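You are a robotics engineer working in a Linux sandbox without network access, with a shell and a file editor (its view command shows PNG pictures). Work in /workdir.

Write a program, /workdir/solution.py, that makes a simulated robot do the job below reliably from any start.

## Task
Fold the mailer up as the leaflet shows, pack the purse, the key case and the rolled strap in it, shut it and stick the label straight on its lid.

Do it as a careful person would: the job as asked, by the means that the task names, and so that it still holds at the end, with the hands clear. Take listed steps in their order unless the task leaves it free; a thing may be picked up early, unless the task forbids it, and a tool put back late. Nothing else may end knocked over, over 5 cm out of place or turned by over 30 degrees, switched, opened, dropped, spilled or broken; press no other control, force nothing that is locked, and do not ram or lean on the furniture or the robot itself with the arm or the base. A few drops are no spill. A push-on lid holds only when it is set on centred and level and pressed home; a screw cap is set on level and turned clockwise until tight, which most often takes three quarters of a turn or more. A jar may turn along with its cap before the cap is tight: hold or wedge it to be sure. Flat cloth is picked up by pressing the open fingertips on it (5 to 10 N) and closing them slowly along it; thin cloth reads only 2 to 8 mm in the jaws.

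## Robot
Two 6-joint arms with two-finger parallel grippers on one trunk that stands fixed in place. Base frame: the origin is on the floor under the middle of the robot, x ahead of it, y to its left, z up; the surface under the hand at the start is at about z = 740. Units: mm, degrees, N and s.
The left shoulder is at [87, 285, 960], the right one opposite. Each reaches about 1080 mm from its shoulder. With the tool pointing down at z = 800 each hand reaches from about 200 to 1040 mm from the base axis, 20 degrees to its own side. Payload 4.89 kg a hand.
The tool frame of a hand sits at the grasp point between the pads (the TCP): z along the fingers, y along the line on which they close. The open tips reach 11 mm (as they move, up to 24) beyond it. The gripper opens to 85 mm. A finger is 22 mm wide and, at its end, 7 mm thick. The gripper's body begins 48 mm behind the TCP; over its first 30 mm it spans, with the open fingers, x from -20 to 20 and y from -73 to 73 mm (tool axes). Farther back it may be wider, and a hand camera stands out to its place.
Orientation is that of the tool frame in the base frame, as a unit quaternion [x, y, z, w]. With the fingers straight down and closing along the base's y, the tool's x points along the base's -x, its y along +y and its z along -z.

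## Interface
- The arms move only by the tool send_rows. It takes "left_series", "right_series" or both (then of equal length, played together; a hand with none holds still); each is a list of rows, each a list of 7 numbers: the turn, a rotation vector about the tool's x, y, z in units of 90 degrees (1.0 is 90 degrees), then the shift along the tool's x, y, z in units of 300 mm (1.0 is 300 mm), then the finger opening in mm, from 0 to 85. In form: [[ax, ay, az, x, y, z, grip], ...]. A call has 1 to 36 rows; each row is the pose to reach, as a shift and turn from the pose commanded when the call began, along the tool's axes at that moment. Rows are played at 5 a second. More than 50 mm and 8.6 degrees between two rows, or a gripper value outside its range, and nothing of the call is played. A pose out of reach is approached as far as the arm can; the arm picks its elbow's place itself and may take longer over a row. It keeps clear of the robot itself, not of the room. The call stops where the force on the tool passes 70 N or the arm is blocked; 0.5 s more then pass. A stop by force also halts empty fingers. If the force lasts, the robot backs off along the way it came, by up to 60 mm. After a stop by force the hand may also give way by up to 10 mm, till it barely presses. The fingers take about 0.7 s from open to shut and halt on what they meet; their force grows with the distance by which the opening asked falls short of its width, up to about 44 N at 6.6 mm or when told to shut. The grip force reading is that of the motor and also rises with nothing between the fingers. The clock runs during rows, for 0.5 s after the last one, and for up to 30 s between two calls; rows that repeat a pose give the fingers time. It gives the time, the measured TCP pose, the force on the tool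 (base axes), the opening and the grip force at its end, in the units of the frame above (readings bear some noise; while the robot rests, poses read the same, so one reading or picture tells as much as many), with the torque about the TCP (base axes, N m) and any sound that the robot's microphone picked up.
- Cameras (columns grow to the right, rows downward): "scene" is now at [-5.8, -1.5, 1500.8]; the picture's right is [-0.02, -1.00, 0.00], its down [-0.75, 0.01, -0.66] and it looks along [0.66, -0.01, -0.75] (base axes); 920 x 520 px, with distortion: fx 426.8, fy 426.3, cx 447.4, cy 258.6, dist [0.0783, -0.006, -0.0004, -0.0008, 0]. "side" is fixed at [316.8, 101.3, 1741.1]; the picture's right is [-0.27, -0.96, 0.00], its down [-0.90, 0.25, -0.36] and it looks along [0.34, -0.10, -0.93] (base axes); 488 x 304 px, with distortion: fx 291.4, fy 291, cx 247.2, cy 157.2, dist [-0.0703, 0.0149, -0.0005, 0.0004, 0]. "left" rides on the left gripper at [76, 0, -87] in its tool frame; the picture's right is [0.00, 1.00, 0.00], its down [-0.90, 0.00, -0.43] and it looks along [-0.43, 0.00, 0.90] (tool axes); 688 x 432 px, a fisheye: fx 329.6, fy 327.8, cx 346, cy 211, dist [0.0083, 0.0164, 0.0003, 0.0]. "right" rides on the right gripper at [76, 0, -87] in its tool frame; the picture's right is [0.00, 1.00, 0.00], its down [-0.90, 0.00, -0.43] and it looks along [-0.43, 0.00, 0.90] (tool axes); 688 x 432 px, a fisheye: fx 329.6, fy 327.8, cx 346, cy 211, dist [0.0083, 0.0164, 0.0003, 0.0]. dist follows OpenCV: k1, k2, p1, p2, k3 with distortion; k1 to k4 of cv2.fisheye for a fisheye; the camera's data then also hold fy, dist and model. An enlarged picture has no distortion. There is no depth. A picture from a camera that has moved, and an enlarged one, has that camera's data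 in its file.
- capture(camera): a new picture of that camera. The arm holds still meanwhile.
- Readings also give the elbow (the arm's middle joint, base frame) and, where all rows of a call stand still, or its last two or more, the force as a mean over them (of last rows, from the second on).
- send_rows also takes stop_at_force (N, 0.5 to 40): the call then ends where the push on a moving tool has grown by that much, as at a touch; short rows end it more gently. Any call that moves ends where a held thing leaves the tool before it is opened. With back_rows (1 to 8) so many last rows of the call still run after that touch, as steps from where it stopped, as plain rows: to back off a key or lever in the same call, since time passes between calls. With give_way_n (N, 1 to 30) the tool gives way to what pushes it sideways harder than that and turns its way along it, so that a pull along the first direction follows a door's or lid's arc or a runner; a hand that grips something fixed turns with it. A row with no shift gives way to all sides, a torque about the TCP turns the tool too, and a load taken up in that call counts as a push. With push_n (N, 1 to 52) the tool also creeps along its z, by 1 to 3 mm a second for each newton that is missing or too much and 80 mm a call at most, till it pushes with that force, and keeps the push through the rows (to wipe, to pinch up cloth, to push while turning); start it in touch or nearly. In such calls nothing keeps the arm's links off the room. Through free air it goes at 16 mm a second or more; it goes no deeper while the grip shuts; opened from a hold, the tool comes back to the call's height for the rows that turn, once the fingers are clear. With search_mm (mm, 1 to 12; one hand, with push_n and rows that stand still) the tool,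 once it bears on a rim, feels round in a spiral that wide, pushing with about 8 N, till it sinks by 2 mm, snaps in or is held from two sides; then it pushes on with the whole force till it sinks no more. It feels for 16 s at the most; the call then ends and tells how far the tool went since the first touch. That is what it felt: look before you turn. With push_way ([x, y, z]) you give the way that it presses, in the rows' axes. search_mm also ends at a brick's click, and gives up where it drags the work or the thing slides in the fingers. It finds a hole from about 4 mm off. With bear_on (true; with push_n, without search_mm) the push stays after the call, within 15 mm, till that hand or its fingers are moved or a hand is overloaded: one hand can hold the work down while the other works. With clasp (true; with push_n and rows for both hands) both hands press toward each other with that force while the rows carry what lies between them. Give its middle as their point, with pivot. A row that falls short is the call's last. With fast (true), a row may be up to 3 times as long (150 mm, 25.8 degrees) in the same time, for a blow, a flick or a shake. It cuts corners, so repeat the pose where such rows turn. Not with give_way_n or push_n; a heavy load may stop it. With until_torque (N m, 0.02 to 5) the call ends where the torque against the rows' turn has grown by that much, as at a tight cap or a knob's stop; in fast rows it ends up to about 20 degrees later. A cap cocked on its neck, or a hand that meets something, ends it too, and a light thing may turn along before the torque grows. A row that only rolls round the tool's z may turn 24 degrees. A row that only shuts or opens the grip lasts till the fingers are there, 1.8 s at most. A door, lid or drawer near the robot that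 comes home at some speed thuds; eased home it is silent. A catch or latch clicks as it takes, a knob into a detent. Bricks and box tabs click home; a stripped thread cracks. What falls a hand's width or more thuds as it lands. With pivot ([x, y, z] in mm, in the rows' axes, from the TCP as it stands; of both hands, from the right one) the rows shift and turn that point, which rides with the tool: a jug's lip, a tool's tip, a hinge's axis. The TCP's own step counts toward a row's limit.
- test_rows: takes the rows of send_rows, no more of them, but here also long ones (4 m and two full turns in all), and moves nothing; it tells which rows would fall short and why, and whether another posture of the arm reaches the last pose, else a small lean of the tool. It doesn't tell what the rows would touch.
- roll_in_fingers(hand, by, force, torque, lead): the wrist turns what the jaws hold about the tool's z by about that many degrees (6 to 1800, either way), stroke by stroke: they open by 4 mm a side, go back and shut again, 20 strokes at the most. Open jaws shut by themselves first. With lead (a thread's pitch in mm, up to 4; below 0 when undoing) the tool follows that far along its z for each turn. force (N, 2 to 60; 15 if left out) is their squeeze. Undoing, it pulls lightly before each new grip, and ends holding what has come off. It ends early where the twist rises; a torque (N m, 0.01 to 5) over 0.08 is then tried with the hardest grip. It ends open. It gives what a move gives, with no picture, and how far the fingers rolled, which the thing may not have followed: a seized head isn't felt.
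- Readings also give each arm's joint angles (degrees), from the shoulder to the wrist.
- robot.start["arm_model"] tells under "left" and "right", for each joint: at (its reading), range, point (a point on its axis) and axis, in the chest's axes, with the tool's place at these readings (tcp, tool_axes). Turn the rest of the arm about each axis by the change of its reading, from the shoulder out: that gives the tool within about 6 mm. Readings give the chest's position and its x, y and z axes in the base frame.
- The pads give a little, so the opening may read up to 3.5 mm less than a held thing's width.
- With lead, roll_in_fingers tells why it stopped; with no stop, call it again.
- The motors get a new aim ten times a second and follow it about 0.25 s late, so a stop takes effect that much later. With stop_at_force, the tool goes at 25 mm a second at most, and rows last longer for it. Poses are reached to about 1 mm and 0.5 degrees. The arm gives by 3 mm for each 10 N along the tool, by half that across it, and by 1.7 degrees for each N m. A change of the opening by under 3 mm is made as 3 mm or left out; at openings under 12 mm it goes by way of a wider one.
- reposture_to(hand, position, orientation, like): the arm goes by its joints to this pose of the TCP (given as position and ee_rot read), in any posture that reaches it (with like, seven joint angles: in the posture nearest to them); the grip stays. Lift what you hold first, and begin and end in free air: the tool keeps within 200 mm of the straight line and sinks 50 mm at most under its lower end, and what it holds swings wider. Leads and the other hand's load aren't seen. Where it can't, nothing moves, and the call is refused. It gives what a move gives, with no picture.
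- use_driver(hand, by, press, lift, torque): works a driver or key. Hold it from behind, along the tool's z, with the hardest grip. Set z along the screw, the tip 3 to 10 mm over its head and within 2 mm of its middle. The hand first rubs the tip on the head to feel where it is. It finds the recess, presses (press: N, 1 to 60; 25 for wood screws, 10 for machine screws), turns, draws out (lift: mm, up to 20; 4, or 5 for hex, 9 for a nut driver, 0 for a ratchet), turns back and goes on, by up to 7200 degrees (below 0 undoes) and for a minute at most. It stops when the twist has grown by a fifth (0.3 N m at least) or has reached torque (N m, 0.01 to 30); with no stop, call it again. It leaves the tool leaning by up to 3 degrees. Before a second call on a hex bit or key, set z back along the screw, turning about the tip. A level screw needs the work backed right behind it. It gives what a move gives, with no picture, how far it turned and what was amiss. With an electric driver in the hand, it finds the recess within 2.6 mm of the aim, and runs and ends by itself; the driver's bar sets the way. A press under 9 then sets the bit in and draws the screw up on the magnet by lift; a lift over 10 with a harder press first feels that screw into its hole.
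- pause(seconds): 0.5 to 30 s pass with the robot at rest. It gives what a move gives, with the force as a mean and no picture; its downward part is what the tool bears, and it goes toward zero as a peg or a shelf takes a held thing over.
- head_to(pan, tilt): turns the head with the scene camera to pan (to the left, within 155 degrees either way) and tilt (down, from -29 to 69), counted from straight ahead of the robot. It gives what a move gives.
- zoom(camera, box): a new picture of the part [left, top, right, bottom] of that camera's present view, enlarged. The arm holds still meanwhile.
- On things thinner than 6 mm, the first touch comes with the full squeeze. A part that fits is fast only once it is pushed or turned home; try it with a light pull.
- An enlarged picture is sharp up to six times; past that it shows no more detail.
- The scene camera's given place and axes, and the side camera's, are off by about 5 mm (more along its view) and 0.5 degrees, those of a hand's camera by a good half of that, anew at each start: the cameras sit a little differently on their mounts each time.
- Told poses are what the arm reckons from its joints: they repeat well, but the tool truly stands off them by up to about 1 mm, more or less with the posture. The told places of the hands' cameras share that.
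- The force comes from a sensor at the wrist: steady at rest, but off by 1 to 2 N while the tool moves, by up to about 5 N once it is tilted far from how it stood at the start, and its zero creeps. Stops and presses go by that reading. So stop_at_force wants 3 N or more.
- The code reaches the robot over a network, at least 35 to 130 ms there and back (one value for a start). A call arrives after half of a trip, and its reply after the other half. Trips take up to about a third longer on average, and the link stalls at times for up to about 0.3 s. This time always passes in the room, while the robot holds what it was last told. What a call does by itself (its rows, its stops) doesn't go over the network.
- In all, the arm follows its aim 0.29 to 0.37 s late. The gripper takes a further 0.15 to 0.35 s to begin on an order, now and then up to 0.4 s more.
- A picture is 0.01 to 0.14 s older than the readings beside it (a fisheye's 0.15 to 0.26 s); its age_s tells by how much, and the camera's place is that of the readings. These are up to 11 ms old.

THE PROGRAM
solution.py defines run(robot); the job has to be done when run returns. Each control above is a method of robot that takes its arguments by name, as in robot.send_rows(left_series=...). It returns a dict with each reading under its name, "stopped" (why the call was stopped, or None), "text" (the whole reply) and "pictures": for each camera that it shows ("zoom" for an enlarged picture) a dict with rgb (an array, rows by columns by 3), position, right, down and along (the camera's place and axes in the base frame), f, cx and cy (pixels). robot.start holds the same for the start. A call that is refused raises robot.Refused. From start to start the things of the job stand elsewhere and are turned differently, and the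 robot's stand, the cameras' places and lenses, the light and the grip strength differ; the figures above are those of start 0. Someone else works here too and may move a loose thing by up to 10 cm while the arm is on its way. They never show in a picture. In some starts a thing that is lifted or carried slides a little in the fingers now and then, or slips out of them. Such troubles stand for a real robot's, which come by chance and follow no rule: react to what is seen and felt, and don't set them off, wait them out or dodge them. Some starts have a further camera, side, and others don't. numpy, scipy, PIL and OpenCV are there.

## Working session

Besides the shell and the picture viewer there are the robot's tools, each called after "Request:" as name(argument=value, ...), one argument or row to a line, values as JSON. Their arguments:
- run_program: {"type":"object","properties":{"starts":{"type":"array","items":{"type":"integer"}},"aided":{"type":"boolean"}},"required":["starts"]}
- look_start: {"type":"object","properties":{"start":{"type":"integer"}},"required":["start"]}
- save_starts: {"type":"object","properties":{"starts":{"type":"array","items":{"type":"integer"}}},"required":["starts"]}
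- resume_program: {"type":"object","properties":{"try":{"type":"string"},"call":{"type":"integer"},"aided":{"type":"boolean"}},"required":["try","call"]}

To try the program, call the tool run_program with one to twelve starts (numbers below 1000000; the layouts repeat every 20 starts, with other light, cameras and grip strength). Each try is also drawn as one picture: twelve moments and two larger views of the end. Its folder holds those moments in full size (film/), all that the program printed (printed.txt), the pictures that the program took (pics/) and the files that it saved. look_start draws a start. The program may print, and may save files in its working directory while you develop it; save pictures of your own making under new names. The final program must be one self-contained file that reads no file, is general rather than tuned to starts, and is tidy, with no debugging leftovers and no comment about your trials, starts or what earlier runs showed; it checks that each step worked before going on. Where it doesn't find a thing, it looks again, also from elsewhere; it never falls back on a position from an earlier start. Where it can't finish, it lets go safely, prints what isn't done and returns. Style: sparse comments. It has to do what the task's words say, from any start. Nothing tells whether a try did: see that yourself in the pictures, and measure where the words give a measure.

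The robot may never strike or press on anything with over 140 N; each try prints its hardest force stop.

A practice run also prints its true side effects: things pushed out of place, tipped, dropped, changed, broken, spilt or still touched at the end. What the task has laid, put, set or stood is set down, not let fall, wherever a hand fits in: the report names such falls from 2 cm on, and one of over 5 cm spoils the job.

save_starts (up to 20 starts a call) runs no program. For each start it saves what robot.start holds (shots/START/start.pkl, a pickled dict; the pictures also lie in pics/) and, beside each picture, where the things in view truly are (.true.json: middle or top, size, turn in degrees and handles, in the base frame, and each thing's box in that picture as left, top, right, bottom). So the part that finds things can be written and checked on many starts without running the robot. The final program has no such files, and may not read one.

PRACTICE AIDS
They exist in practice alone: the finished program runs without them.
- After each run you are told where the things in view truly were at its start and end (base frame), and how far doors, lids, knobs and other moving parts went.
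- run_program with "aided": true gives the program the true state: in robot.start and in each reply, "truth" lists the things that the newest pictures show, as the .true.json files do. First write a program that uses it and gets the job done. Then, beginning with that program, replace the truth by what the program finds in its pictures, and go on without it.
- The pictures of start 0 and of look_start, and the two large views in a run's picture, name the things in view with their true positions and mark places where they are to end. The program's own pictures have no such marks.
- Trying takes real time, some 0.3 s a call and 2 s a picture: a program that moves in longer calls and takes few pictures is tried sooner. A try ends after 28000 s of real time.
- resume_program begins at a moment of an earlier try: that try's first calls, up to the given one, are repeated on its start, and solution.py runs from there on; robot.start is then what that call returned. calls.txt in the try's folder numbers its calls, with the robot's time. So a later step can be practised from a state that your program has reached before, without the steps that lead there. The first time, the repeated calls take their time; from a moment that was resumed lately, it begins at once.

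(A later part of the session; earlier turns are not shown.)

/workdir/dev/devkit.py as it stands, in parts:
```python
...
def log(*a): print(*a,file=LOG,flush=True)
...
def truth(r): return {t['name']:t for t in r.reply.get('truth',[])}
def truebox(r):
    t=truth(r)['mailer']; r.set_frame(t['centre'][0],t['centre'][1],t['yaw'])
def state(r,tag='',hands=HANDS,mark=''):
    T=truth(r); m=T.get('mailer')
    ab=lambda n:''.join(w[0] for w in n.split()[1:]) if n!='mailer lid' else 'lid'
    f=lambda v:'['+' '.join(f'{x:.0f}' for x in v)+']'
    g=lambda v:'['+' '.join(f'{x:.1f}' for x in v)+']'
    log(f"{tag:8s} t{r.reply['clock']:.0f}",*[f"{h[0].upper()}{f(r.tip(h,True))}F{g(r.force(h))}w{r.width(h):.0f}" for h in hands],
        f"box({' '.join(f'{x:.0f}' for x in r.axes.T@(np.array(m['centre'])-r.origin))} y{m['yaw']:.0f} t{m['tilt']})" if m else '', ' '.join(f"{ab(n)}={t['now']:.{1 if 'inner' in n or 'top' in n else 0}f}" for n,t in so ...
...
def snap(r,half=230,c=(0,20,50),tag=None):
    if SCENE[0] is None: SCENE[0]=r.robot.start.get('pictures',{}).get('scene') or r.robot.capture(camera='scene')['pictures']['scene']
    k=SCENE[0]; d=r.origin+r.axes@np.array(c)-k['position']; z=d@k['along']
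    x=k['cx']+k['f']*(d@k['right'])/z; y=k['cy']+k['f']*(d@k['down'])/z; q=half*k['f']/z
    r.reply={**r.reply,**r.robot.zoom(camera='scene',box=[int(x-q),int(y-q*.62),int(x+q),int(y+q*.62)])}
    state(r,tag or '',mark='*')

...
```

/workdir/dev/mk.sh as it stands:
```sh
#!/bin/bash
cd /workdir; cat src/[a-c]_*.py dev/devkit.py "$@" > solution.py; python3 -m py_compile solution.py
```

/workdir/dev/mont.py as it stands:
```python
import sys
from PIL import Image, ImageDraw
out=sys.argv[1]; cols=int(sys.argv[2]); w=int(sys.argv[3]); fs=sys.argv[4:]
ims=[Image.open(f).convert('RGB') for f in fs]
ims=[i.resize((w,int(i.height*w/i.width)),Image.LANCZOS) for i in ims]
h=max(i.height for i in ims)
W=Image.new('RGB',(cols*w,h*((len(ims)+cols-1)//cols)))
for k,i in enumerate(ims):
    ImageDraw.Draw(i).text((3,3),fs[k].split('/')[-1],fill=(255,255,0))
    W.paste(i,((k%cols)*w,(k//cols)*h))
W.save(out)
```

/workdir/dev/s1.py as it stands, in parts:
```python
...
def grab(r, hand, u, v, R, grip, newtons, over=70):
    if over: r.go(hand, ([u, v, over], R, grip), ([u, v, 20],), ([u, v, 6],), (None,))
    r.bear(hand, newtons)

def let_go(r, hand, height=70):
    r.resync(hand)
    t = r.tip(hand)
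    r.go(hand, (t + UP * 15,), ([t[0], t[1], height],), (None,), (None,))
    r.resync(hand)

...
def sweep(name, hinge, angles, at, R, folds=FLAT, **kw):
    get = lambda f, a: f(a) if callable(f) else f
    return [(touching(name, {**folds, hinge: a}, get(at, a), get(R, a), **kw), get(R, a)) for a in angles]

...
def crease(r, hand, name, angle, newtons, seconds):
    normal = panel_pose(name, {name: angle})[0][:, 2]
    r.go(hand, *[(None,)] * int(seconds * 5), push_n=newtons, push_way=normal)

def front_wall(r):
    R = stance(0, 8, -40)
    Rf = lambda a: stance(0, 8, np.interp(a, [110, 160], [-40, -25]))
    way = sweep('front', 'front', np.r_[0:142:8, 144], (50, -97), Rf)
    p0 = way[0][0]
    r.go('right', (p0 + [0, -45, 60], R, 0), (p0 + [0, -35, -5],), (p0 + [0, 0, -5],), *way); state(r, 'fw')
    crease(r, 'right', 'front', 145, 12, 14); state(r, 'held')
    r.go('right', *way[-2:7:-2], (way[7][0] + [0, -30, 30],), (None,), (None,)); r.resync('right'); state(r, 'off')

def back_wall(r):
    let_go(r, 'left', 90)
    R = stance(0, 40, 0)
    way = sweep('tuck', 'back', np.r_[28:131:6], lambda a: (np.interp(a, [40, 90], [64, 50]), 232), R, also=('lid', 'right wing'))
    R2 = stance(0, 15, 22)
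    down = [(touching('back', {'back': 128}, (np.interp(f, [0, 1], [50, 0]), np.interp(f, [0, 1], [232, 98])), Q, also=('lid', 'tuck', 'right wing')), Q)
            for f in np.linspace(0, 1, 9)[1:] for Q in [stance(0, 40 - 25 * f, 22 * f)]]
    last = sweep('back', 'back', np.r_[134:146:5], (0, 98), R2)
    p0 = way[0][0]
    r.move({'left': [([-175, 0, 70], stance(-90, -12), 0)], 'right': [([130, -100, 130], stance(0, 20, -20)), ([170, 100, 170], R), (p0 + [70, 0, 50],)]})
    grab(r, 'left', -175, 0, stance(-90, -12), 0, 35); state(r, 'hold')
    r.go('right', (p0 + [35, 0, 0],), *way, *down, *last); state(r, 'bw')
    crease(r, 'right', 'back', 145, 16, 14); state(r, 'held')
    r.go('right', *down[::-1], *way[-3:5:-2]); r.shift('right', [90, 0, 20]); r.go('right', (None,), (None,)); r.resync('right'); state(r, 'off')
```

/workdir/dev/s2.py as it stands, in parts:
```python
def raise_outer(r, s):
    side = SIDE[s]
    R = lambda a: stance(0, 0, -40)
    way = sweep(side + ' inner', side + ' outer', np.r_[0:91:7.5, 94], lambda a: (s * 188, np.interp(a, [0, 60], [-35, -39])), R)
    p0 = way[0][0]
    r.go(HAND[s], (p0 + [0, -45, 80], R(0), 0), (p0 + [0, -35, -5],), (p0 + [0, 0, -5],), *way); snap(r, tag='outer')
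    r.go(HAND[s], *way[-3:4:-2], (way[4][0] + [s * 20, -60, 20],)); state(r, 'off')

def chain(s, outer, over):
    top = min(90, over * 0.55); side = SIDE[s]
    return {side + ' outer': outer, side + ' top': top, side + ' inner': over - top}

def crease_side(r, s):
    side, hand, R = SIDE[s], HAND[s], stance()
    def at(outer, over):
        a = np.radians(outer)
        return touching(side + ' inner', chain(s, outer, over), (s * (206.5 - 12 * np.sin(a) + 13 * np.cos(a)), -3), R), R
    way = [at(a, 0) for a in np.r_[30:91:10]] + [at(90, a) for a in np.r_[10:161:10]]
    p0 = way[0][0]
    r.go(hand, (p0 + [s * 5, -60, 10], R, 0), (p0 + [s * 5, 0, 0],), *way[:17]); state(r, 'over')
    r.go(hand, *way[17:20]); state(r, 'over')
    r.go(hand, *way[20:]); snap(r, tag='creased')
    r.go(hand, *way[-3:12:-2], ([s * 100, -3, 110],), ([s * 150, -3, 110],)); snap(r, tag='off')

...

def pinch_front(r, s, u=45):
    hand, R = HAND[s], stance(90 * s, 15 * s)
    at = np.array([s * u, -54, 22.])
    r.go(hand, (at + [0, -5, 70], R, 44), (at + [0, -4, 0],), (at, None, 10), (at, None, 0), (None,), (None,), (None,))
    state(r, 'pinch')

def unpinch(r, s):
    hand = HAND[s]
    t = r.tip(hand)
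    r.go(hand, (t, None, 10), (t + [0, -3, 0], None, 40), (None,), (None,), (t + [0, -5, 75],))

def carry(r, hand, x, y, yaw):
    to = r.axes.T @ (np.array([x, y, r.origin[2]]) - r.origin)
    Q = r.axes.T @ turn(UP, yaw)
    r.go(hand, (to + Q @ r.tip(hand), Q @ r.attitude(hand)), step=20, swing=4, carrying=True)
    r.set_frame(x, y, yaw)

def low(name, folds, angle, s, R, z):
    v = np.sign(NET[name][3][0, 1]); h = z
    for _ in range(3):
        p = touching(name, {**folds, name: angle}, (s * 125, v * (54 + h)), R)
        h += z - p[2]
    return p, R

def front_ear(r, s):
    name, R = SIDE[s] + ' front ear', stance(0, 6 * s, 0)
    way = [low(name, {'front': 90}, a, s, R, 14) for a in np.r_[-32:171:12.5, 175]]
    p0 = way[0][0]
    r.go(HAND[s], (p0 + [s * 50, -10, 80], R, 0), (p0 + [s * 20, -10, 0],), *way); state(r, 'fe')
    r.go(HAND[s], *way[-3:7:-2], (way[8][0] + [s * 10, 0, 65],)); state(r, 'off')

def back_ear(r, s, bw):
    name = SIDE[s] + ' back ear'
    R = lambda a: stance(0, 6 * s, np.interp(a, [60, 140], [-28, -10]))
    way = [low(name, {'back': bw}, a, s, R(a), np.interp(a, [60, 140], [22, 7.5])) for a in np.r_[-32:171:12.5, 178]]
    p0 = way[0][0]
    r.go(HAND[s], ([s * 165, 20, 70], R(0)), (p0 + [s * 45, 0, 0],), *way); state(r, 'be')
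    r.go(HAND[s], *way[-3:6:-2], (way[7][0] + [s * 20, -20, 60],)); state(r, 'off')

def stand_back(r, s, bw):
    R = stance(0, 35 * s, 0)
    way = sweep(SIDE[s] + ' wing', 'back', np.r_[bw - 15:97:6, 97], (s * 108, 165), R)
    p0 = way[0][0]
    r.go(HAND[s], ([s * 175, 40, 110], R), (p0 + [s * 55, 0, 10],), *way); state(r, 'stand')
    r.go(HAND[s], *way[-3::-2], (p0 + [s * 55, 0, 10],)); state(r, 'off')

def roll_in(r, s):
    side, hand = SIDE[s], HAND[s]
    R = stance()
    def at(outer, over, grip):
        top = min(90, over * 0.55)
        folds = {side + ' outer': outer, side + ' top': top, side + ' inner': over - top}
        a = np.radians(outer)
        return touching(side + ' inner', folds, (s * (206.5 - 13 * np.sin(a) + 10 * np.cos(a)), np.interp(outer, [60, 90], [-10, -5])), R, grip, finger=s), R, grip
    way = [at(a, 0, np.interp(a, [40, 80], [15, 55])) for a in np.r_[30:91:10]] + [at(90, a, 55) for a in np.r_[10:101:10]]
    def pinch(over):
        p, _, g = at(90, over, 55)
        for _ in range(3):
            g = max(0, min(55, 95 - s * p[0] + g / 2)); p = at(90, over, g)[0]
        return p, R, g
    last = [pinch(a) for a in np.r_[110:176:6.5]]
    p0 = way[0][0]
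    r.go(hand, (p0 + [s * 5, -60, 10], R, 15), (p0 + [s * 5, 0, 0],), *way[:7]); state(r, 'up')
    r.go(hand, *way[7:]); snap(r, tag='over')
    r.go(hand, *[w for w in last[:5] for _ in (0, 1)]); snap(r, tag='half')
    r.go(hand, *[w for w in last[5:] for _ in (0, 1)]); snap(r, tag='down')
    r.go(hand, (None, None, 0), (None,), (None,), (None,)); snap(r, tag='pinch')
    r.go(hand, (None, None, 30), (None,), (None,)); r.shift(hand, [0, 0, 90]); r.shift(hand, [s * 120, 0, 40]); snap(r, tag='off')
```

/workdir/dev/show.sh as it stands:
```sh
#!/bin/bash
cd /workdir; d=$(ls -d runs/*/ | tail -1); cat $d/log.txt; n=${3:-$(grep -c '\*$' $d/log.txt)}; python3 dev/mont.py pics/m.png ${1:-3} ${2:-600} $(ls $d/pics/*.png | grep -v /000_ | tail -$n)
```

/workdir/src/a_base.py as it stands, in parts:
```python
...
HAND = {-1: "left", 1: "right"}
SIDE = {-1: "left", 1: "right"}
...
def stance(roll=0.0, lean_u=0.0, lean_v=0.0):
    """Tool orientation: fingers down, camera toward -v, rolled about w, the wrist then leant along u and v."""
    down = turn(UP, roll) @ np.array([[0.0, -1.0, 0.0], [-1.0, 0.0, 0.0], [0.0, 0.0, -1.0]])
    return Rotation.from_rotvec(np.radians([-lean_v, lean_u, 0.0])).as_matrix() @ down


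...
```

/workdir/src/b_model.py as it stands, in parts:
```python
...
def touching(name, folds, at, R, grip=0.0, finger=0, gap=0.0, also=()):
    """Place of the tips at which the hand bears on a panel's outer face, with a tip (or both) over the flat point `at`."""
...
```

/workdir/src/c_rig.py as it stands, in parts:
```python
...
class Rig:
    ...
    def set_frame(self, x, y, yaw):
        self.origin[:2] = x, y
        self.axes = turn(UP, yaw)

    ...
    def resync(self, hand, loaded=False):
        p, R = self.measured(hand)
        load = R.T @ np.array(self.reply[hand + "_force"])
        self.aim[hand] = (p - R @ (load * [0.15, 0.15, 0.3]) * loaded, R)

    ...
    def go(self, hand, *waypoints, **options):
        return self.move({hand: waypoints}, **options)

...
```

```bash
cd /workdir && cat runs/032_start0/log.txt | cut -c1-220
```

```text
start    t181 L[-77 -4 33]F[1.1 0.3 2.0]w36 R[44 -53 22]F[-1.7 -1.3 0.2]w3 box(0 0 3 y-90 t1) bw=82 fw=90 lbe=90 lfe=90 liw=64.1 llw=6 low=90 lwt=72.9 rfe=92
w14      t183 L[-88 -4 29]F[3.7 -0.4 1.9]w15 R[44 -54 22]F[-2.8 0.6 -0.1]w3 box(0 0 3 y-90 t1) bw=83 fw=90 lbe=89 lfe=89 liw=93.3 llw=6 low=89 lwt=76.8 rfe=92
pinch    t185 L[-89 -3 29]F[2.4 -2.1 1.6]w9 R[44 -54 22]F[-2.8 1.6 -0.3]w3 box(1 -0 3 y-90 t1) bw=83 fw=90 lbe=90 lfe=90 liw=110.7 llw=6 low=90 lwt=69.3 rfe=92
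17.4
d0       t186 L[-89 -3 27]F[1.2 -1.8 3.7]w9 R[45 -54 21]F[-3.1 1.5 -0.4]w3 box(1 -0 2 y-90 t0) bw=83 fw=90 lbe=90 lfe=90 liw=110.3 llw=6 low=90 lwt=69.8 rfe=92
d1       t186 L[-89 -3 27]F[2.5 -2.6 9.3]w9 R[45 -54 21]F[-2.0 1.7 -0.4]w3 box(2 -0 1 y-90 t0) bw=83 fw=90 lbe=90 lfe=90 liw=110.1 llw=6 low=90 lwt=69.9 rfe=92
d2       t188 L[-89 -3 27]F[1.6 -4.3 16.4]w9 R[45 -54 21]F[-1.5 2.2 -0.4]w3 box(2 -0 1 y-90 t0) bw=83 fw=90 lbe=90 lfe=90 liw=109.9 llw=6 low=90 lwt=70.2 rfe=92
d3       t188 L[-89 -3 25]F[1.2 -4.3 20.2]w10 R[45 -54 21]F[-1.3 2.1 -0.3]w3 box(2 -0 1 y-90 t0) bw=83 fw=90 lbe=90 lfe=90 liw=106.6 llw=6 low=90 lwt=73.6 rfe=92
d4       t189 L[-89 -2 23]F[1.4 -4.0 20.7]w10 R[45 -54 21]F[-1.7 2.3 -0.2]w3 box(2 -0 1 y-90 t0) bw=83 fw=90 lbe=90 lfe=90 liw=105.2 llw=6 low=90 lwt=75.1 rfe=92
d5       t190 L[-89 -2 20]F[1.4 -1.7 21.0]w10 R[45 -54 21]F[-1.4 2.2 -0.3]w3 box(2 -0 1 y-90 t0) bw=83 fw=90 lbe=90 lfe=90 liw=103.8 llw=6 low=90 lwt=76.5 rfe=92
d6       t191 L[-89 -2 16]F[-0.9 -1.7 21.0]w10 R[45 -54 21]F[-1.6 2.1 -0.2]w3 box(2 -0 1 y-90 t0) bw=83 fw=90 lbe=90 lfe=90 liw=102.6 llw=6 low=90 lwt=77.7 rfe=92
d7       t192 L[-89 -1 14]F[1.5 -1.7 20.9]w10 R[45 -54 21]F[-1.8 2.5 -0.5]w3 box(2 -0 1 y-90 t0) bw=83 fw=90 lbe=90 lfe=90 liw=101.3 llw=6 low=90 lwt=79.1 rfe=92
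   > heard: click, click
d8       t193 L[-89 -1 11]F[1.3 -0.7 21.3]w10 R[45 -54 21]F[-1.2 1.6 -0.5]w3 box(2 -0 1 y-90 t0) bw=83 fw=90 lbe=90 lfe=90 liw=100.3 llw=6 low=90 lwt=80.1 rfe=92
d9       t194 L[-89 -1 8]F[1.6 -0.4 21.3]w10 R[45 -54 21]F[-1.9 1.4 -0.4]w3 box(2 -0 1 y-90 t0) bw=87 fw=90 lbe=90 lfe=90 liw=100.2 llw=6 low=90 lwt=80.3 rfe=92
relax    t195 L[-89 -1 8]F[0.6 -1.2 2.5]w9 R[45 -54 22]F[-0.4 0.6 -0.3]w3 box(2 -0 2 y-90 t0) bw=88 fw=90 lbe=90 lfe=90 liw=100.2 llw=6 low=90 lwt=80.3 rfe=92
open     t197 L[-89 -1 7]F[0.4 -0.0 -0.1]w24 R[44 -54 22]F[-0.2 0.2 0.0]w3 box(1 -0 3 y-90 t1) bw=88 fw=90 lbe=90 lfe=90 liw=100.2 llw=6 low=90 lwt=79.0 rfe=92
off      t200 L[-208 -0 117]F[0.5 0.2 -0.3]w24 R[44 -54 22]F[-0.5 0.6 -0.7]w3 box(1 -0 3 y-90 t1) bw=88 fw=90 lfe=90 llw=6 rbe=-30 rfe=92*
```

```bash
cd /workdir
python3 - <<'EOF'
s=open('/workdir/dev/s2.py').read()
i=s.index('def crease_side'); j=s.index('def pinch_front')
k=s.index('def roll_in')
s=s[:i]+s[j:k]+'''def roll_in(r, s):
    side, hand, R = SIDE[s], HAND[s], stance()
    def at(outer, over, grip):
        a = np.radians(outer)
        spot = (s * (206.5 - 13 * np.sin(a) + 10 * np.cos(a)), np.interp(outer, [60, 90], [-10, -5]))
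        return touching(side + ' inner', chain(s, outer, over), spot, R, grip, finger=s), R, grip
    jaws = lambda inner, outer, z: ([s * (inner + outer) / 2, -3, z], R, outer - inner)
    way = [at(a, 0, np.interp(a, [40, 80], [15, 55])) for a in np.r_[30:91:10]] + [at(90, a, 55) for a in np.r_[10:101:10]]
    p0 = way[0][0]
    r.go(hand, (p0 + [s * 5, -60, 10], R, 15), (p0 + [s * 5, 0, 0],), *way); state(r, 'over')
    r.go(hand, jaws(52, 97, 45), jaws(55, 95, 39), jaws(61, 95, 34), jaws(72, 95, 32), jaws(81, 95, 32), (None,), step=4); state(r, 'in')
    r.go(hand, jaws(86, 93, 32), (None,), (None,)); state(r, 'pinch')
    r.go(hand, jaws(86, 93, 3), step=3); state(r, 'stroke')
    r.go(hand, jaws(86, 93, 10), jaws(77, 101, 10), (None,), jaws(77, 101, 80)); state(r, 'off')
'''
open('/workdir/dev/s2.py','w').write(s)
EOF
cat > dev/m.py <<'EOF'

def main(r):
    r.set_frame(560, 24.5, -90)
    unpinch(r, 1); r.go('right', ([170, -90, 110],)); state(r, 'free')
    pinch_front(r, -1)
    s = 1; name = 'right back ear'
    R = lambda a: stance(0, np.interp(a, [0, 60], [40, 6]), np.interp(a, [-20, 60, 140], [0, -28, -10]))
    way = [low(name, {'back': 88}, a, s, R(a), np.interp(a, [60, 140], [22, 7.5])) for a in np.r_[-50:171:12.5, 178]]
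    p0 = way[0][0]
    r.go('right', ([175, 60, 70], R(-50)), (p0 + [50, 5, 0],), *way); state(r, 'be')
    r.go('right', *way[-3:8:-2], (way[9][0] + [20, -20, 60],)); snap(r, tag='off')
    r.go('right', ([190, -90, 110],))
    raise_outer(r, 1)
    roll_in(r, 1)
    r.go('right', ([200, -40, 150],)); snap(r, tag='done')
    carry(r, 'left', 528 + 85, 25, -90); snap(r, tag='C')
    unpinch(r, -1); r.go('left', ([-200, -60, 150],)); snap(r, tag='free')
    for n in ('purse', 'key case', 'rolled strap', 'mailer inside'): log(truth(r).get(n))
EOF
dev/mk.sh dev/s1.py dev/s2.py dev/m.py; tail -1 runs/032_start0/calls.txt
```

```text
79 200.1 s zoom
```

Request:
resume_program(
  try="032_start0",
  call=79,
  aided=true,
)

```text
start 0: the program ran to its end; ended at 213 s after 6 calls; force stops 1, the hardest at 70 N; side effects: parcel front is still touched; parcel label feed is still touched; picture: runs/033_start0/film.png
truly, at the start (base frame, mm): mailer middle [637.0, 42.0, 741.0], turned -81.0 degrees; purse middle [617.0, 347.0, 758.0], turned -77.0 degrees; mailer inside top [641.0, 43.0, 743.0], turned -81.0 degrees; key case middle [702.0, 357.0, 758.0], turned -88.0 degrees; rolled strap middle [786.0, 366.0, 759.0], turned 97.0 degrees; label middle [633.0, -272.0, 815.0], turned -82.0 degrees; label feeder middle [692.0, -263.0, 777.0], turned -82.0 degrees; mailer right inner wall middle [665.0, -138.0, 741.0], turned to 0.0 degrees (shut 90.0, open 0.0); mailer right wall top middle [660.0, -108.0, 741.0], turned to 0.0 degrees (shut 90.0, open 0.0); mailer right front ear middle [575.0, -82.0, 741.0], turned to -0.0 degrees (shut 90.0, open 0.0); mailer right outer wall middle [655.0, -77.0, 741.0], turned to -0.0 degrees (shut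 90.0, open 0.0); mailer right back ear middle [734.0, -58.0, 741.0], turned to 0.0 degrees (shut 90.0, open 0.0); mailer front wall middle [557.0, 30.0, 741.0], turned to -0.0 degrees (shut 90.0, open 0.0); mailer left inner wall middle [610.0, 222.0, 741.0], turned to 0.0 degrees (shut 90.0, open 0.0); order board middle [702.0, 357.0, 744.0], turned -83.0 degrees; mailer right lid wing middle [813.0, -34.0, 741.0], turned to 0.0 degrees (shut 90.0, open 0.0)
truly, at the end (base frame, mm): mailer middle [560.0, 24.0, 742.0], turned -90.0 degrees; purse middle [617.0, 347.0, 758.0], turned -77.0 degrees; mailer inside top [564.0, 24.0, 743.0], turned -90.0 degrees; key case middle [702.0, 357.0, 758.0], turned -88.0 degrees; rolled strap middle [786.0, 366.0, 759.0], turned 97.0 degrees; label middle [633.0, -272.0, 815.0], turned -82.0 degrees; mailer left front ear middle [529.0, 114.0, 768.0], turned to 89.5 degrees (shut 90.0, open 0.0); mailer front wall middle [506.0, 24.0, 769.0], turned to 90.3 degrees (shut 90.0, open 0.0); mailer left inner wall middle [560.0, 111.0, 771.0], turned to 100.2 degrees (shut 90.0, open 0.0); mailer left wall top middle [560.0, 114.0, 797.0], turned to 78.9 degrees (shut 90.0, open 0.0); mailer left outer wall middle [560.0, 118.0, 769.0], turned to 89.6 degrees (shut 90.0, open 0.0); mailer right lid wing middle [618.0, -78.0, 850.0], turned to -1.3 degrees (shut 90.0, open 0.0); mailer left back ear middle [591.0, 114.0, 768.0], turned to 89.5 degrees (shut 90.0, open 0.0); mailer right back ear middle [627.0, -86.0, 767.0], turned to -29.8 degrees (shut 90.0, open 0.0); mailer right inner wall middle [560.0, -158.0, 743.0], turned to -0.0 degrees (shut 90.0, open 0.0); mailer right wall top middle [560.0, -128.0, 742.0], turned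 to 0.3 degrees (shut 90.0, open 0.0)
truly, parts that move: mailer right inner wall turns from 90 (shut) to 0 (open) degrees: 0 at the start, 0 to 0 on the way, -0 at the end; mailer right wall top turns from 90 (shut) to 0 (open) degrees: 0 at the start, 0 to 0.3 on the way, 0.3 at the end; mailer right front ear turns from 90 (shut) to 0 (open) degrees: -0 at the start, -0 to 92.2 on the way, 92.2 at the end; mailer right outer wall turns from 90 (shut) to 0 (open) degrees: -0 at the start, -0 to 1.1 on the way, 0.9 at the end; mailer right back ear turns from 90 (shut) to 0 (open) degrees: 0 at the start, -29.8 to 0 on the way, -29.8 at the end; mailer front wall turns from 90 (shut) to 0 (open) degrees: -0 at the start, -0 to 90.3 on the way, 90.3 at the end; mailer left inner wall turns from 90 (shut) to 0 (open) degrees: 0 at the start, 0 to 110.7 on the way, 100.2 at the end; mailer right lid wing turns from 90 (shut) to 0 (open) degrees: 0 at the start, -1.3 to 0 on the way, -1.3 at the end
```

```bash
cd /workdir && dev/show.sh 4 480 | cut -c1-260; tail -1 runs/033_start0/calls.txt
```

```text
start    t200 L[-209 -0 118]F[0.7 -0.5 0.0]w24 R[43 -54 22]F[-0.6 0.4 -0.4]w3 box(0 0 3 y-90 t1) bw=88 fw=90 lfe=90 llw=6 rbe=-30 rfe=92
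free     t204 L[-208 -0 118]F[0.5 0.1 -0.2]w24 R[170 -90 109]F[-0.7 0.3 -0.6]w40 box(0 -0 1 y-90 t0) lfe=90 liw=100.2 llw=6 low=90 lwt=79.0 rfe=92
pinch    t209 L[-45 -54 23]F[0.7 -0.1 -0.6]w3 R[170 -90 109]F[-0.7 0.0 -0.5]w40 box(0 -0 2 y-90 t0) bw=88 fw=90 lfe=90 liw=100.2 llw=6 low=90 lwt=79.0 rfe=92
   > stopped in row 14 (right hand): the force on the tool passed its limit at 70 N (the readings are from after the stop); the commanded pose is now the measured one
TROUBLE stopped in row 14 (right hand): the force on the tool passed its limit at 70 N (the readings are from after the stop); the commanded pose is now the measured one
trouble  t212 L[-45 -54 23]F[1.0 0.5 -0.8]w3 R[173 60 69]F[-1.4 -2.3 4.0]w40 box(0 -0 2 y-90 t0) bw=88 fw=90 lfe=90 liw=100.2 low=90 lwt=78.9 rbe=-30*
85 212.5 s zoom
```

View /workdir/pics/m.png

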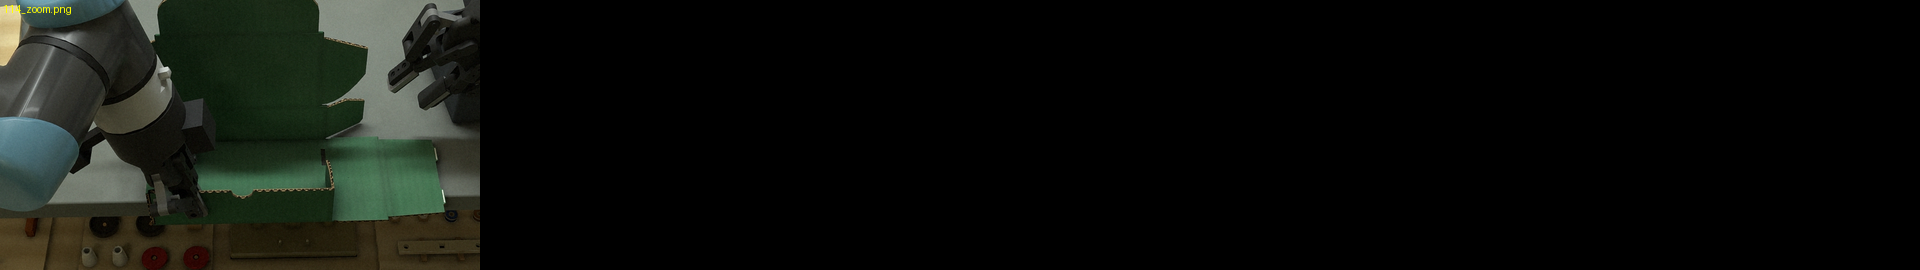

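```bash
cd /workdir && python3 - <<'EOF'
s=open('/workdir/dev/s1.py').read()
s=s.replace("np.r_[0:142:8, 144], (50, -97)","np.r_[0:146:8, 151], (50, -97)").replace("crease(r, 'right', 'front', 145, 12, 14)","wait(r, 10)")
s=s.replace("np.r_[134:146:5], (0, 98)","np.r_[134:155:5], (0, 98)").replace("crease(r, 'right', 'back', 145, 16, 14)","wait(r, 12)")
i=s.index('def crease'); j=s.index('def front_wall')
s=s[:i]+'''def wait(r, seconds):
    r.reply = {**r.reply, **r.robot.pause(seconds=seconds)}

'''+s[j:]
s=s.replace(", (None,), (None,)); r.resync('right'); state(r, 'off')","); state(r, 'off')").replace("r.go('right', (None,), (None,)); r.resync('right'); ","")
s=s.replace("r.go('right', *down[::-1], *way[-3:5:-2])","r.go('right', last[1], *down[::-1], *way[-3:5:-2])")
open('/workdir/dev/s1.py','w').write(s)
s=open('/workdir/dev/s2.py').read()
s=s.replace("np.r_[bw - 15:97:6, 97]","np.r_[bw - 15:88:6, 88]").replace("R = stance(0, 35 * s, 0)\n    way = sweep(SIDE[s] + ' wing', 'back'","R = stance(0, 25 * s, 0)\n    way = sweep(SIDE[s] + ' wing', 'back'").replace("(s * 108, 165), R)","(s * 114, 180), R)").replace("([s * 175, 40, 110], R)","([s * 175, 20, 125], R)")
open('/workdir/dev/s2.py','w').write(s)
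EOF
cat > dev/m.py <<'EOF'

def swap(r, s):
    r.go(HAND[s], ([s * 170, -70, 115],))
    unpinch(r, -s); r.go(HAND[-s], ([-s * 170, -80, 115], stance(), 0)); state(r, 'free')
    pinch_front(r, s)

def main(r):
    let_go(r, 'left', 40); grab(r, 'left', -45, 22, stance(0, -12), 0, 40, 40)
    front_wall(r); truebox(r)
    back_wall(r)
    let_go(r, 'left', 110); r.go('right', ([190, -40, 170], stance())); truebox(r); snap(r, tag='walls')
    pinch_front(r, 1)
    carry(r, 'right', 528 + 32, 25, -90); state(r, 'B')
    front_ear(r, -1); back_ear(r, -1, 86)
    swap(r, -1)
    front_ear(r, 1); back_ear(r, 1, 80); snap(r, tag='ears')
    stand_back(r, 1, 72)
    r.go('right', ([180, -90, 120],))
    raise_outer(r, 1)
    swap(r, 1)
    raise_outer(r, -1)
    roll_in(r, -1)
    swap(r, -1)
    r.go('right', ([200, -90, 90],))
    roll_in(r, 1)
    r.go('right', ([200, -40, 150],)); snap(r, tag='done')
    carry(r, 'left', 528 + 85, 25, -90); snap(r, tag='C')
    unpinch(r, -1); r.go('left', ([-200, -60, 150],)); snap(r, tag='free')
    for n in ('purse', 'key case', 'rolled strap', 'mailer inside'): log(truth(r).get(n))
EOF
dev/mk.sh dev/s1.py dev/s2.py dev/m.py
```

```text
(no output)
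```

Request:
resume_program(
  try="019_start0",
  call=14,
  aided=true,
)

```text
start 0: the program crashed; ended at 93 s after 14 calls; force stops 0; side effects: parcel left inner is still touched; picture: runs/034_start0/film.png
truly, at the start (base frame, mm): mailer middle [637.0, 42.0, 741.0], turned -81.0 degrees; purse middle [617.0, 347.0, 758.0], turned -77.0 degrees; mailer inside top [641.0, 43.0, 743.0], turned -81.0 degrees; key case middle [702.0, 357.0, 758.0], turned -88.0 degrees; rolled strap middle [786.0, 366.0, 759.0], turned 97.0 degrees; label middle [633.0, -272.0, 815.0], turned -82.0 degrees; label feeder middle [692.0, -263.0, 777.0], turned -82.0 degrees; mailer right inner wall middle [665.0, -138.0, 741.0], turned to 0.0 degrees (shut 90.0, open 0.0); mailer right wall top middle [660.0, -108.0, 741.0], turned to 0.0 degrees (shut 90.0, open 0.0); mailer right front ear middle [575.0, -82.0, 741.0], turned to -0.0 degrees (shut 90.0, open 0.0); mailer right outer wall middle [655.0, -77.0, 741.0], turned to -0.0 degrees (shut 90.0, open 0.0); mailer right back ear middle [734.0, -58.0, 741.0], turned to 0.0 degrees (shut 90.0, open 0.0); mailer front wall middle [557.0, 30.0, 741.0], turned to -0.0 degrees (shut 90.0, open 0.0); mailer left inner wall middle [610.0, 222.0, 741.0], turned to 0.0 degrees (shut 90.0, open 0.0); order board middle [702.0, 357.0, 744.0], turned -83.0 degrees; mailer right lid wing middle [813.0, -34.0, 741.0], turned to 0.0 degrees (shut 90.0, open 0.0)
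truly, at the end (base frame, mm): mailer middle [617.0, 27.0, 742.0], turned -87.0 degrees; purse middle [617.0, 347.0, 758.0], turned -77.0 degrees; mailer inside top [621.0, 27.0, 743.0], turned -87.0 degrees; key case middle [702.0, 357.0, 758.0], turned -88.0 degrees; rolled strap middle [786.0, 366.0, 759.0], turned 97.0 degrees; label middle [633.0, -272.0, 815.0], turned -82.0 degrees; mailer left inner wall middle [607.0, 209.0, 741.0], turned to 0.8 degrees (shut 90.0, open 0.0); mailer left wall top middle [609.0, 178.0, 741.0], turned to -0.7 degrees (shut 90.0, open 0.0); mailer left outer wall middle [610.0, 147.0, 742.0], turned to -0.0 degrees (shut 90.0, open 0.0); mailer left back ear middle [671.0, 143.0, 767.0], turned to -12.9 degrees (shut 90.0, open 0.0); mailer left front ear middle [551.0, 137.0, 767.0], turned to -8.0 degrees (shut 90.0, open 0.0); mailer left lid wing middle [668.0, 131.0, 850.0], turned to 0.4 degrees (shut 90.0, open 0.0); mailer right lid wing middle [678.0, -72.0, 850.0], turned to 0.1 degrees (shut 90.0, open 0.0); order board middle [702.0, 357.0, 744.0], turned -83.0 degrees; mailer tuck flap middle [674.0, 30.0, 925.0], turned to 0.1 degrees (shut 90.0, open 0.0); mailer back wall middle [672.0, 29.0, 769.0], turned to 88.0 degrees (shut 90.0, open 0.0)
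truly, parts that move: mailer right inner wall turns from 90 (shut) to 0 (open) degrees: 0 at the start, 0 to 0 on the way, 0 at the end; mailer right wall top turns from 90 (shut) to 0 (open) degrees: 0 at the start, 0 to 0.5 on the way, 0.5 at the end; mailer right front ear turns from 90 (shut) to 0 (open) degrees: -0 at the start, -20.1 to 0.1 on the way, -8.1 at the end; mailer right outer wall turns from 90 (shut) to 0 (open) degrees: -0 at the start, -0 to 0.1 on the way, 0.1 at the end; mailer right back ear turns from 90 (shut) to 0 (open) degrees: 0 at the start, -27.8 to 0.1 on the way, -12.9 at the end; mailer front wall turns from 90 (shut) to 0 (open) degrees: -0 at the start, -0 to 143.4 on the way, 85.1 at the end; mailer left inner wall turns from 90 (shut) to 0 (open) degrees: 0 at the start, 0 to 0.8 on the way, 0.8 at the end; mailer right lid wing turns from 90 (shut) to 0 (open) degrees: 0 at the start, 0 to 0.1 on the way, 0.1 at the end
Traceback (most recent call last):
  File "solution.py", line 263, in run
    try: main(r)
         ~~~~^^^
  File "solution.py", line 436, in main
    back_wall(r)
    ~~~~~~~~~^^^
  File "solution.py", line 353, in back_wall
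    r.go('right', last[1], *down[::-1], *way[-3:5:-2]); r.shift('right', [90, 0, 20]); r.go('right'); state(r, 'off')
                                                                                       ~~~~^^^^^^^^^
  File "solution.py", line 223, in go
    return self.move({hand: waypoints}, **options)
           ~~~~~~~~~^^^^^^^^^^^^^^^^^^^^^^^^^^^^^^
  File "solution.py", line 192, in move
    rows += [rows[-1]] * (count - len(rows))
             ~~~~^^^^
IndexError: list index out of range
```

```bash
cd /workdir && dev/show.sh 4 480 | cut -c1-200; tail -1 runs/034_start0/calls.txt
```

```text
start    t34 L[-56 27 2]F[-1.1 -3.5 24.3]w51 R[55 -147 59]F[-0.3 -0.7 -1.3]w0 box(0 0 1 y-88 t0) bw=37
fw       t46 L[-44 24 2]F[-1.1 -5.8 39.5]w0 R[50 -19 30]F[-0.3 -7.5 6.4]w0 box(1 2 1 y-87 t0) bw=37 fw=142 lfe=-14 rfe=-14
held     t56 L[-43 24 2]F[-0.8 -4.5 39.0]w0 R[50 -18 29]F[-0.1 -4.9 4.9]w0 box(1 2 1 y-87 t0) bw=37 fw=143 lfe=-20 rfe=-20
off      t58 L[-44 24 2]F[-1.0 -4.2 39.0]w0 R[50 -118 60]F[0.2 -1.5 -1.4]w0 box(1 2 1 y-87 t0) bw=37 fw=85 lfe=-8 rfe=-8
hold     t67 L[-175 0 4]F[-0.1 -8.2 34.3]w0 R[134 228 103]F[-0.3 0.5 -0.3]w0 box(-1 0 2 y-87 t0) lfe=-8
bw       t75 L[-175 1 4]F[-0.0 -7.9 34.5]w0 R[0 21 32]F[-0.1 10.9 15.6]w0 box(-1 -1 1 y-87 t0) bw=142 fw=85 lbe=-8 lfe=-8 rbe=-8
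held     t87 L[-175 1 4]F[0.1 -7.7 34.3]w0 R[0 18 28]F[0.9 4.4 8.2]w0 box(-1 -1 1 y-87 t0) bw=148 fw=85 lbe=-28 lfe=-8 rbe=-28
28 93.0 s send_rowsTraceback (most recent call last):
  File "/workdir/dev/mont.py", line 6, in <module>
    h=max(i.height for i in ims)
ValueError: max() iterable argument is empty
```

View /workdir/pics/m.png

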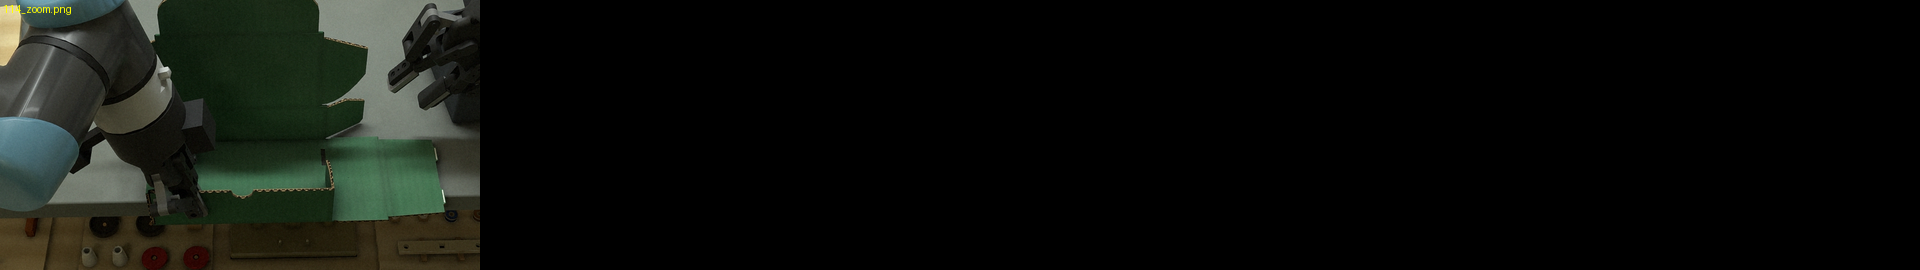

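```bash
cd /workdir && sed -i "s/r.go('right'); //" dev/s1.py && cp dev/m.py dev/m_fold.py && python3 - <<'EOF'
s=open('/workdir/dev/m.py').read()
i=s.index("    let_go(r, 'left', 40)"); j=s.index("    let_go(r, 'left', 110)")
open('/workdir/dev/m.py','w').write(s[:i]+s[j:])
EOF
dev/mk.sh dev/s1.py dev/s2.py dev/m.py
```

```text
(no output)
```

Request:
resume_program(
  try="034_start0",
  call=28,
  aided=true,
)

```text
start 0: the program ran to its end; ended at 224 s after 47 calls; force stops 1, the hardest at 72 N; side effects: parcel front is still touched; parcel right side is still touched; parcel right inner is still touched; picture: runs/035_start0/film.png
truly, at the start (base frame, mm): mailer middle [637.0, 42.0, 741.0], turned -81.0 degrees; purse middle [617.0, 347.0, 758.0], turned -77.0 degrees; mailer inside top [641.0, 43.0, 743.0], turned -81.0 degrees; key case middle [702.0, 357.0, 758.0], turned -88.0 degrees; rolled strap middle [786.0, 366.0, 759.0], turned 97.0 degrees; label middle [633.0, -272.0, 815.0], turned -82.0 degrees; label feeder middle [692.0, -263.0, 777.0], turned -82.0 degrees; mailer right inner wall middle [665.0, -138.0, 741.0], turned to 0.0 degrees (shut 90.0, open 0.0); mailer right wall top middle [660.0, -108.0, 741.0], turned to 0.0 degrees (shut 90.0, open 0.0); mailer right front ear middle [575.0, -82.0, 741.0], turned to -0.0 degrees (shut 90.0, open 0.0); mailer right outer wall middle [655.0, -77.0, 741.0], turned to -0.0 degrees (shut 90.0, open 0.0); mailer right back ear middle [734.0, -58.0, 741.0], turned to 0.0 degrees (shut 90.0, open 0.0); mailer front wall middle [557.0, 30.0, 741.0], turned to -0.0 degrees (shut 90.0, open 0.0); mailer left inner wall middle [610.0, 222.0, 741.0], turned to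 0.0 degrees (shut 90.0, open 0.0); order board middle [702.0, 357.0, 744.0], turned -83.0 degrees; mailer right lid wing middle [813.0, -34.0, 741.0], turned to 0.0 degrees (shut 90.0, open 0.0)
truly, at the end (base frame, mm): mailer middle [561.0, 20.0, 742.0], turned -89.0 degrees; purse middle [617.0, 347.0, 758.0], turned -77.0 degrees; mailer inside top [565.0, 20.0, 743.0], turned -89.0 degrees; key case middle [702.0, 357.0, 758.0], turned -88.0 degrees; rolled strap middle [786.0, 366.0, 759.0], turned 97.0 degrees; label middle [633.0, -272.0, 815.0], turned -82.0 degrees; mailer right wall top middle [563.0, -71.0, 799.0], turned to 38.2 degrees (shut 90.0, open 0.0); mailer right inner wall middle [563.0, -57.0, 778.0], turned to 114.0 degrees (shut 90.0, open 0.0); mailer right outer wall middle [563.0, -73.0, 769.0], turned to 89.6 degrees (shut 90.0, open 0.0); mailer right front ear middle [532.0, -71.0, 768.0], turned to 89.5 degrees (shut 90.0, open 0.0); mailer left front ear middle [529.0, 113.0, 768.0], turned to 82.1 degrees (shut 90.0, open 0.0); mailer right back ear middle [602.0, -70.0, 774.0], turned to 89.3 degrees (shut 90.0, open 0.0); mailer front wall middle [507.0, 19.0, 769.0], turned to 89.9 degrees (shut 90.0, open 0.0); mailer left outer wall middle [560.0, 139.0, 752.0], turned to 23.3 degrees (shut 90.0, open 0.0); mailer right lid wing middle [648.0, -81.0, 845.0], turned to -0.2 degrees (shut 90.0, open 0.0); mailer left wall top middle [559.0, 167.0, 765.0], turned to 1.1 degrees (shut 90.0, open 0.0)
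truly, parts that move: mailer right inner wall turns from 90 (shut) to 0 (open) degrees: 0 at the start, 0 to 114.2 on the way, 114 at the end; mailer right wall top turns from 90 (shut) to 0 (open) degrees: 0 at the start, 0 to 63.2 on the way, 38.2 at the end; mailer right front ear turns from 90 (shut) to 0 (open) degrees: -0 at the start, -20.1 to 172 on the way, 89.5 at the end; mailer right outer wall turns from 90 (shut) to 0 (open) degrees: -0 at the start, -0.6 to 90.5 on the way, 89.6 at the end; mailer right back ear turns from 90 (shut) to 0 (open) degrees: 0 at the start, -27.8 to 172 on the way, 89.3 at the end; mailer front wall turns from 90 (shut) to 0 (open) degrees: -0 at the start, -0 to 143.4 on the way, 89.9 at the end; mailer left inner wall turns from 90 (shut) to 0 (open) degrees: 0 at the start, 0 to 6 on the way, 1.2 at the end; mailer right lid wing turns from 90 (shut) to 0 (open) degrees: 0 at the start, -1.4 to 0.1 on the way, -0.2 at the end
```

```bash
cd /workdir && dev/show.sh 4 480 | cut -c1-200; tail -1 runs/035_start0/calls.txt
```

```text
start    t93 L[-174 2 4]F[0.4 -7.7 34.6]w0 R[146 137 181]F[-0.3 0.5 -0.8]w0 box(0 0 2 y-87 t0) bw=88 lbe=-13 lfe=-8
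walls    t98 L[-174 2 95]F[0.9 0.2 -0.3]w0 R[190 -40 169]F[-0.2 0.1 -0.2]w0 box(0 0 2 y-87 t0) lbe=-13 lfe=-8 rfe=-8*
pinch    t103 L[-174 2 95]F[0.5 0.2 -0.5]w0 R[45 -54 22]F[0.3 0.3 -0.6]w3 box(1 -1 2 y-87 t0) bw=86 fw=90 lbe=-13 lfe=-8 rfe=-8
B        t104 L[-176 50 95]F[0.2 -0.0 -0.5]w0 R[45 -54 23]F[-0.2 0.7 -0.5]w3 box(1 -1 2 y-90 t0) bw=86 fw=89 lbe=-13 rbe=-13 rfe=-8
fe       t112 L[-55 -37 15]F[0.3 0.9 -0.6]w0 R[45 -54 23]F[0.1 -0.3 -0.3]w3 box(-0 -1 2 y-90 t0) bw=86 fw=89 lbe=-13 lfe=171 rfe=-8
off      t114 L[-129 -28 79]F[0.3 0.4 -0.9]w0 R[45 -54 23]F[-0.4 0.1 -0.5]w3 box(-0 -1 2 y-90 t0) fw=89 lbe=-13 lfe=88 rfe=-8
be       t120 L[-57 43 14]F[-16.3 0.6 11.3]w0 R[50 -53 22]F[12.9 1.3 -0.1]w8 box(27 7 2 y-104 t1) bw=93 fw=91 lbe=109 lfe=88 llw=33 rfe=-8
off      t122 L[-150 19 82]F[0.2 -0.1 0.0]w0 R[45 -55 23]F[0.1 0.4 0.1]w3 box(9 -1 3 y-90 t1) bw=87 fw=89 lbe=57 lfe=84 llw=13 rfe=-8
free     t129 L[-170 -70 115]F[0.2 -0.0 0.3]w0 R[170 -80 115]F[-0.2 -0.2 -0.4]w0 box(9 -0 1 y-90 t0) lfe=84 llw=13 rfe=-8
pinch    t134 L[-45 -54 23]F[0.5 -0.1 -0.9]w3 R[170 -80 115]F[-0.8 -0.2 -0.7]w0 box(9 -0 2 y-90 t0) bw=86 fw=90 lbe=57 lfe=84 llw=13 lid=2 rfe=-8
fe       t139 L[-45 -55 22]F[-2.0 -2.0 -0.6]w3 R[56 -37 14]F[2.1 2.7 -0.7]w0 box(9 -2 2 y-91 t0) bw=84 fw=90 lbe=57 lfe=84 rbe=-12 rfe=172
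off      t141 L[-45 -54 23]F[0.5 0.2 -0.6]w3 R[129 -28 79]F[-0.4 0.0 -0.9]w0 box(9 -0 2 y-90 t0) fw=90 lbe=57 lfe=84 rbe=-12 rfe=89
be       t147 L[-46 -53 23]F[-0.5 3.8 -0.3]w3 R[54 41 8]F[0.2 -3.7 0.2]w0 box(7 2 2 y-89 t0) bw=74 fw=90 lbe=56 lfe=84 rbe=172 rfe=89
off      t149 L[-45 -54 23]F[0.6 -0.1 -0.7]w3 R[149 21 82]F[-0.7 -0.9 -1.2]w0 box(9 -0 2 y-90 t0) fw=90 lbe=56 lfe=84 rbe=90 rfe=89
ears     t149 L[-45 -54 23]F[0.6 -0.1 -0.7]w3 R[149 21 82]F[-0.7 -0.9 -1.2]w0 box(9 -0 2 y-90 t0) fw=90 lbe=56 lfe=84 rbe=90 rfe=89*
stand    t153 L[-45 -54 23]F[0.6 -0.0 -0.6]w3 R[114 71 127]F[-0.1 0.9 -0.6]w0 box(9 -0 2 y-90 t0) bw=88 fw=90 lbe=56 lfe=84 rbe=90
off      t155 L[-45 -54 23]F[0.0 0.2 -0.6]w3 R[169 143 104]F[-0.5 0.1 -0.4]w0 box(9 -0 2 y-90 t0) bw=87 fw=90 lbe=56 lfe=84 llw=13
outer    t162 L[-45 -54 23]F[-0.3 0.4 0.0]w3 R[101 -39 97]F[1.3 -2.0 -1.5]w0 box(8 -0 3 y-90 t1) fw=90 lbe=56 lfe=84 rfe=90 riw=7.3 row=90 rwt=9.2*
off      t164 L[-45 -54 23]F[0.4 0.5 -0.3]w3 R[213 -97 39]F[-1.1 -1.2 -1.0]w0 box(9 -0 2 y-90 t1) bw=87 fw=90 lbe=56 lfe=84 llw=13
free     t171 L[-170 -80 116]F[0.5 0.3 -0.4]w0 R[170 -71 115]F[-0.5 -2.2 -1.2]w0 box(9 -0 1 y-90 t0) lfe=84 llw=13 rfe=89 row=43
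pinch    t176 L[-170 -80 116]F[0.1 -0.0 0.0]w0 R[45 -54 23]F[-0.4 -0.2 -0.5]w3 box(9 -1 2 y-90 t0) bw=86 fw=90 lfe=84 rbe=90 rfe=89 row=43
outer    t181 L[-101 -39 98]F[-1.3 0.2 0.3]w0 R[45 -54 23]F[0.2 -0.4 0.1]w3 box(9 -1 2 y-90 t0) fw=90 lbe=86 lfe=89 liw=6.0 low=83 lwt=6.8 rbe=90 rfe=89 row=43*
off      t184 L[-213 -97 40]F[-0.1 0.4 0.7]w0 R[45 -54 23]F[-0.8 -0.4 -0.4]w3 box(9 -1 2 y-90 t0) bw=69 fw=90 lfe=88 rbe=90 rfe=89 row=43
over     t189 L[-79 -5 56]F[0.7 -0.1 0.0]w55 R[45 -54 23]F[0.1 -0.0 0.0]w3 box(9 -1 2 y-90 t0) fw=90 lbe=60 lfe=88 llw=13 low=37 rbe=90 rfe=89 row=43
in       t192 L[-88 -3 32]F[0.8 0.3 0.2]w14 R[45 -54 23]F[0.0 0.0 -0.2]w3 box(9 -1 2 y-90 t0) fw=90 lbe=60 lfe=88 llw=13 low=37 rbe=90 rfe=89 row=43
pinch    t194 L[-89 -3 32]F[3.0 -0.5 0.1]w8 R[45 -54 23]F[-2.6 0.1 -0.2]w3 box(8 -1 2 y-90 t0) fw=90 lbe=57 lfe=83 llw=13 low=30 rbe=90 rfe=89 row=43
stroke   t197 L[-90 -3 5]F[-0.7 -0.1 2.7]w8 R[45 -54 22]F[-0.1 0.1 -0.7]w3 box(9 -1 2 y-90 t0) fw=90 lbe=57 lfe=81 low=9 rbe=90 rfe=89 row=43
off      t199 L[-90 -3 81]F[0.0 0.1 -1.0]w24 R[45 -54 23]F[-0.6 0.1 -0.4]w3 box(9 -1 2 y-90 t0) fw=90 lbe=57 lfe=81 llw=13 low=23 rbe=90 rfe=89 row=43
free     t205 L[-170 -70 115]F[0.5 -0.0 -0.2]w24 R[170 -80 115]F[-0.6 0.1 -0.1]w0 box(9 -0 1 y-90 t0) lbe=57 lfe=81 low=23 rbe=90 rfe=89 row=43
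pinch    t210 L[-45 -54 23]F[0.6 -0.0 0.0]w3 R[170 -80 115]F[-0.9 0.1 -0.5]w0 box(8 -0 2 y-90 t0) bw=71 fw=90 lbe=57 lfe=82 low=23 rfe=89
over     t216 L[-45 -54 22]F[0.3 0.4 -0.9]w3 R[79 -5 56]F[0.3 -0.5 2.1]w55 box(8 -0 2 y-90 t0) fw=90 lfe=82 low=23 rbe=101 rfe=90 riw=31.7 row=90 rwt=63.2
in       t220 L[-48 -54 23]F[-8.0 0.6 -0.7]w3 R[88 -2 40]F[4.7 -1.3 19.3]w22 box(5 1 2 y-89 t0) fw=90 lfe=82 low=23 rbe=90 rfe=90 riw=109.6 row=90 rwt=35.0
pinch    t221 L[-48 -54 23]F[-7.0 0.7 -0.4]w3 R[89 -2 40]F[0.7 -1.5 18.5]w21 box(5 1 2 y-89 t0) fw=90 lfe=82 low=23 rbe=89 rfe=90 riw=112.5 row=89 rwt=32.6
   > stopped in row 10 (right hand): the force on the tool passed its limit at 72 N (the readings are from after the stop); the commanded pose is now the measured one
TROUBLE stopped in row 10 (right hand): the force on the tool passed its limit at 72 N (the readings are from after the stop); the commanded pose is now the measured one
trouble  t224 L[-48 -54 22]F[0.3 -1.9 2.4]w3 R[89 -1 36]F[-0.2 -0.4 0.9]w19 box(5 1 2 y-89 t0) fw=90 lfe=82 low=23 rbe=89 rfe=90 riw=114.0 row=90 rwt=38.1*
75 223.6 s zoom
```

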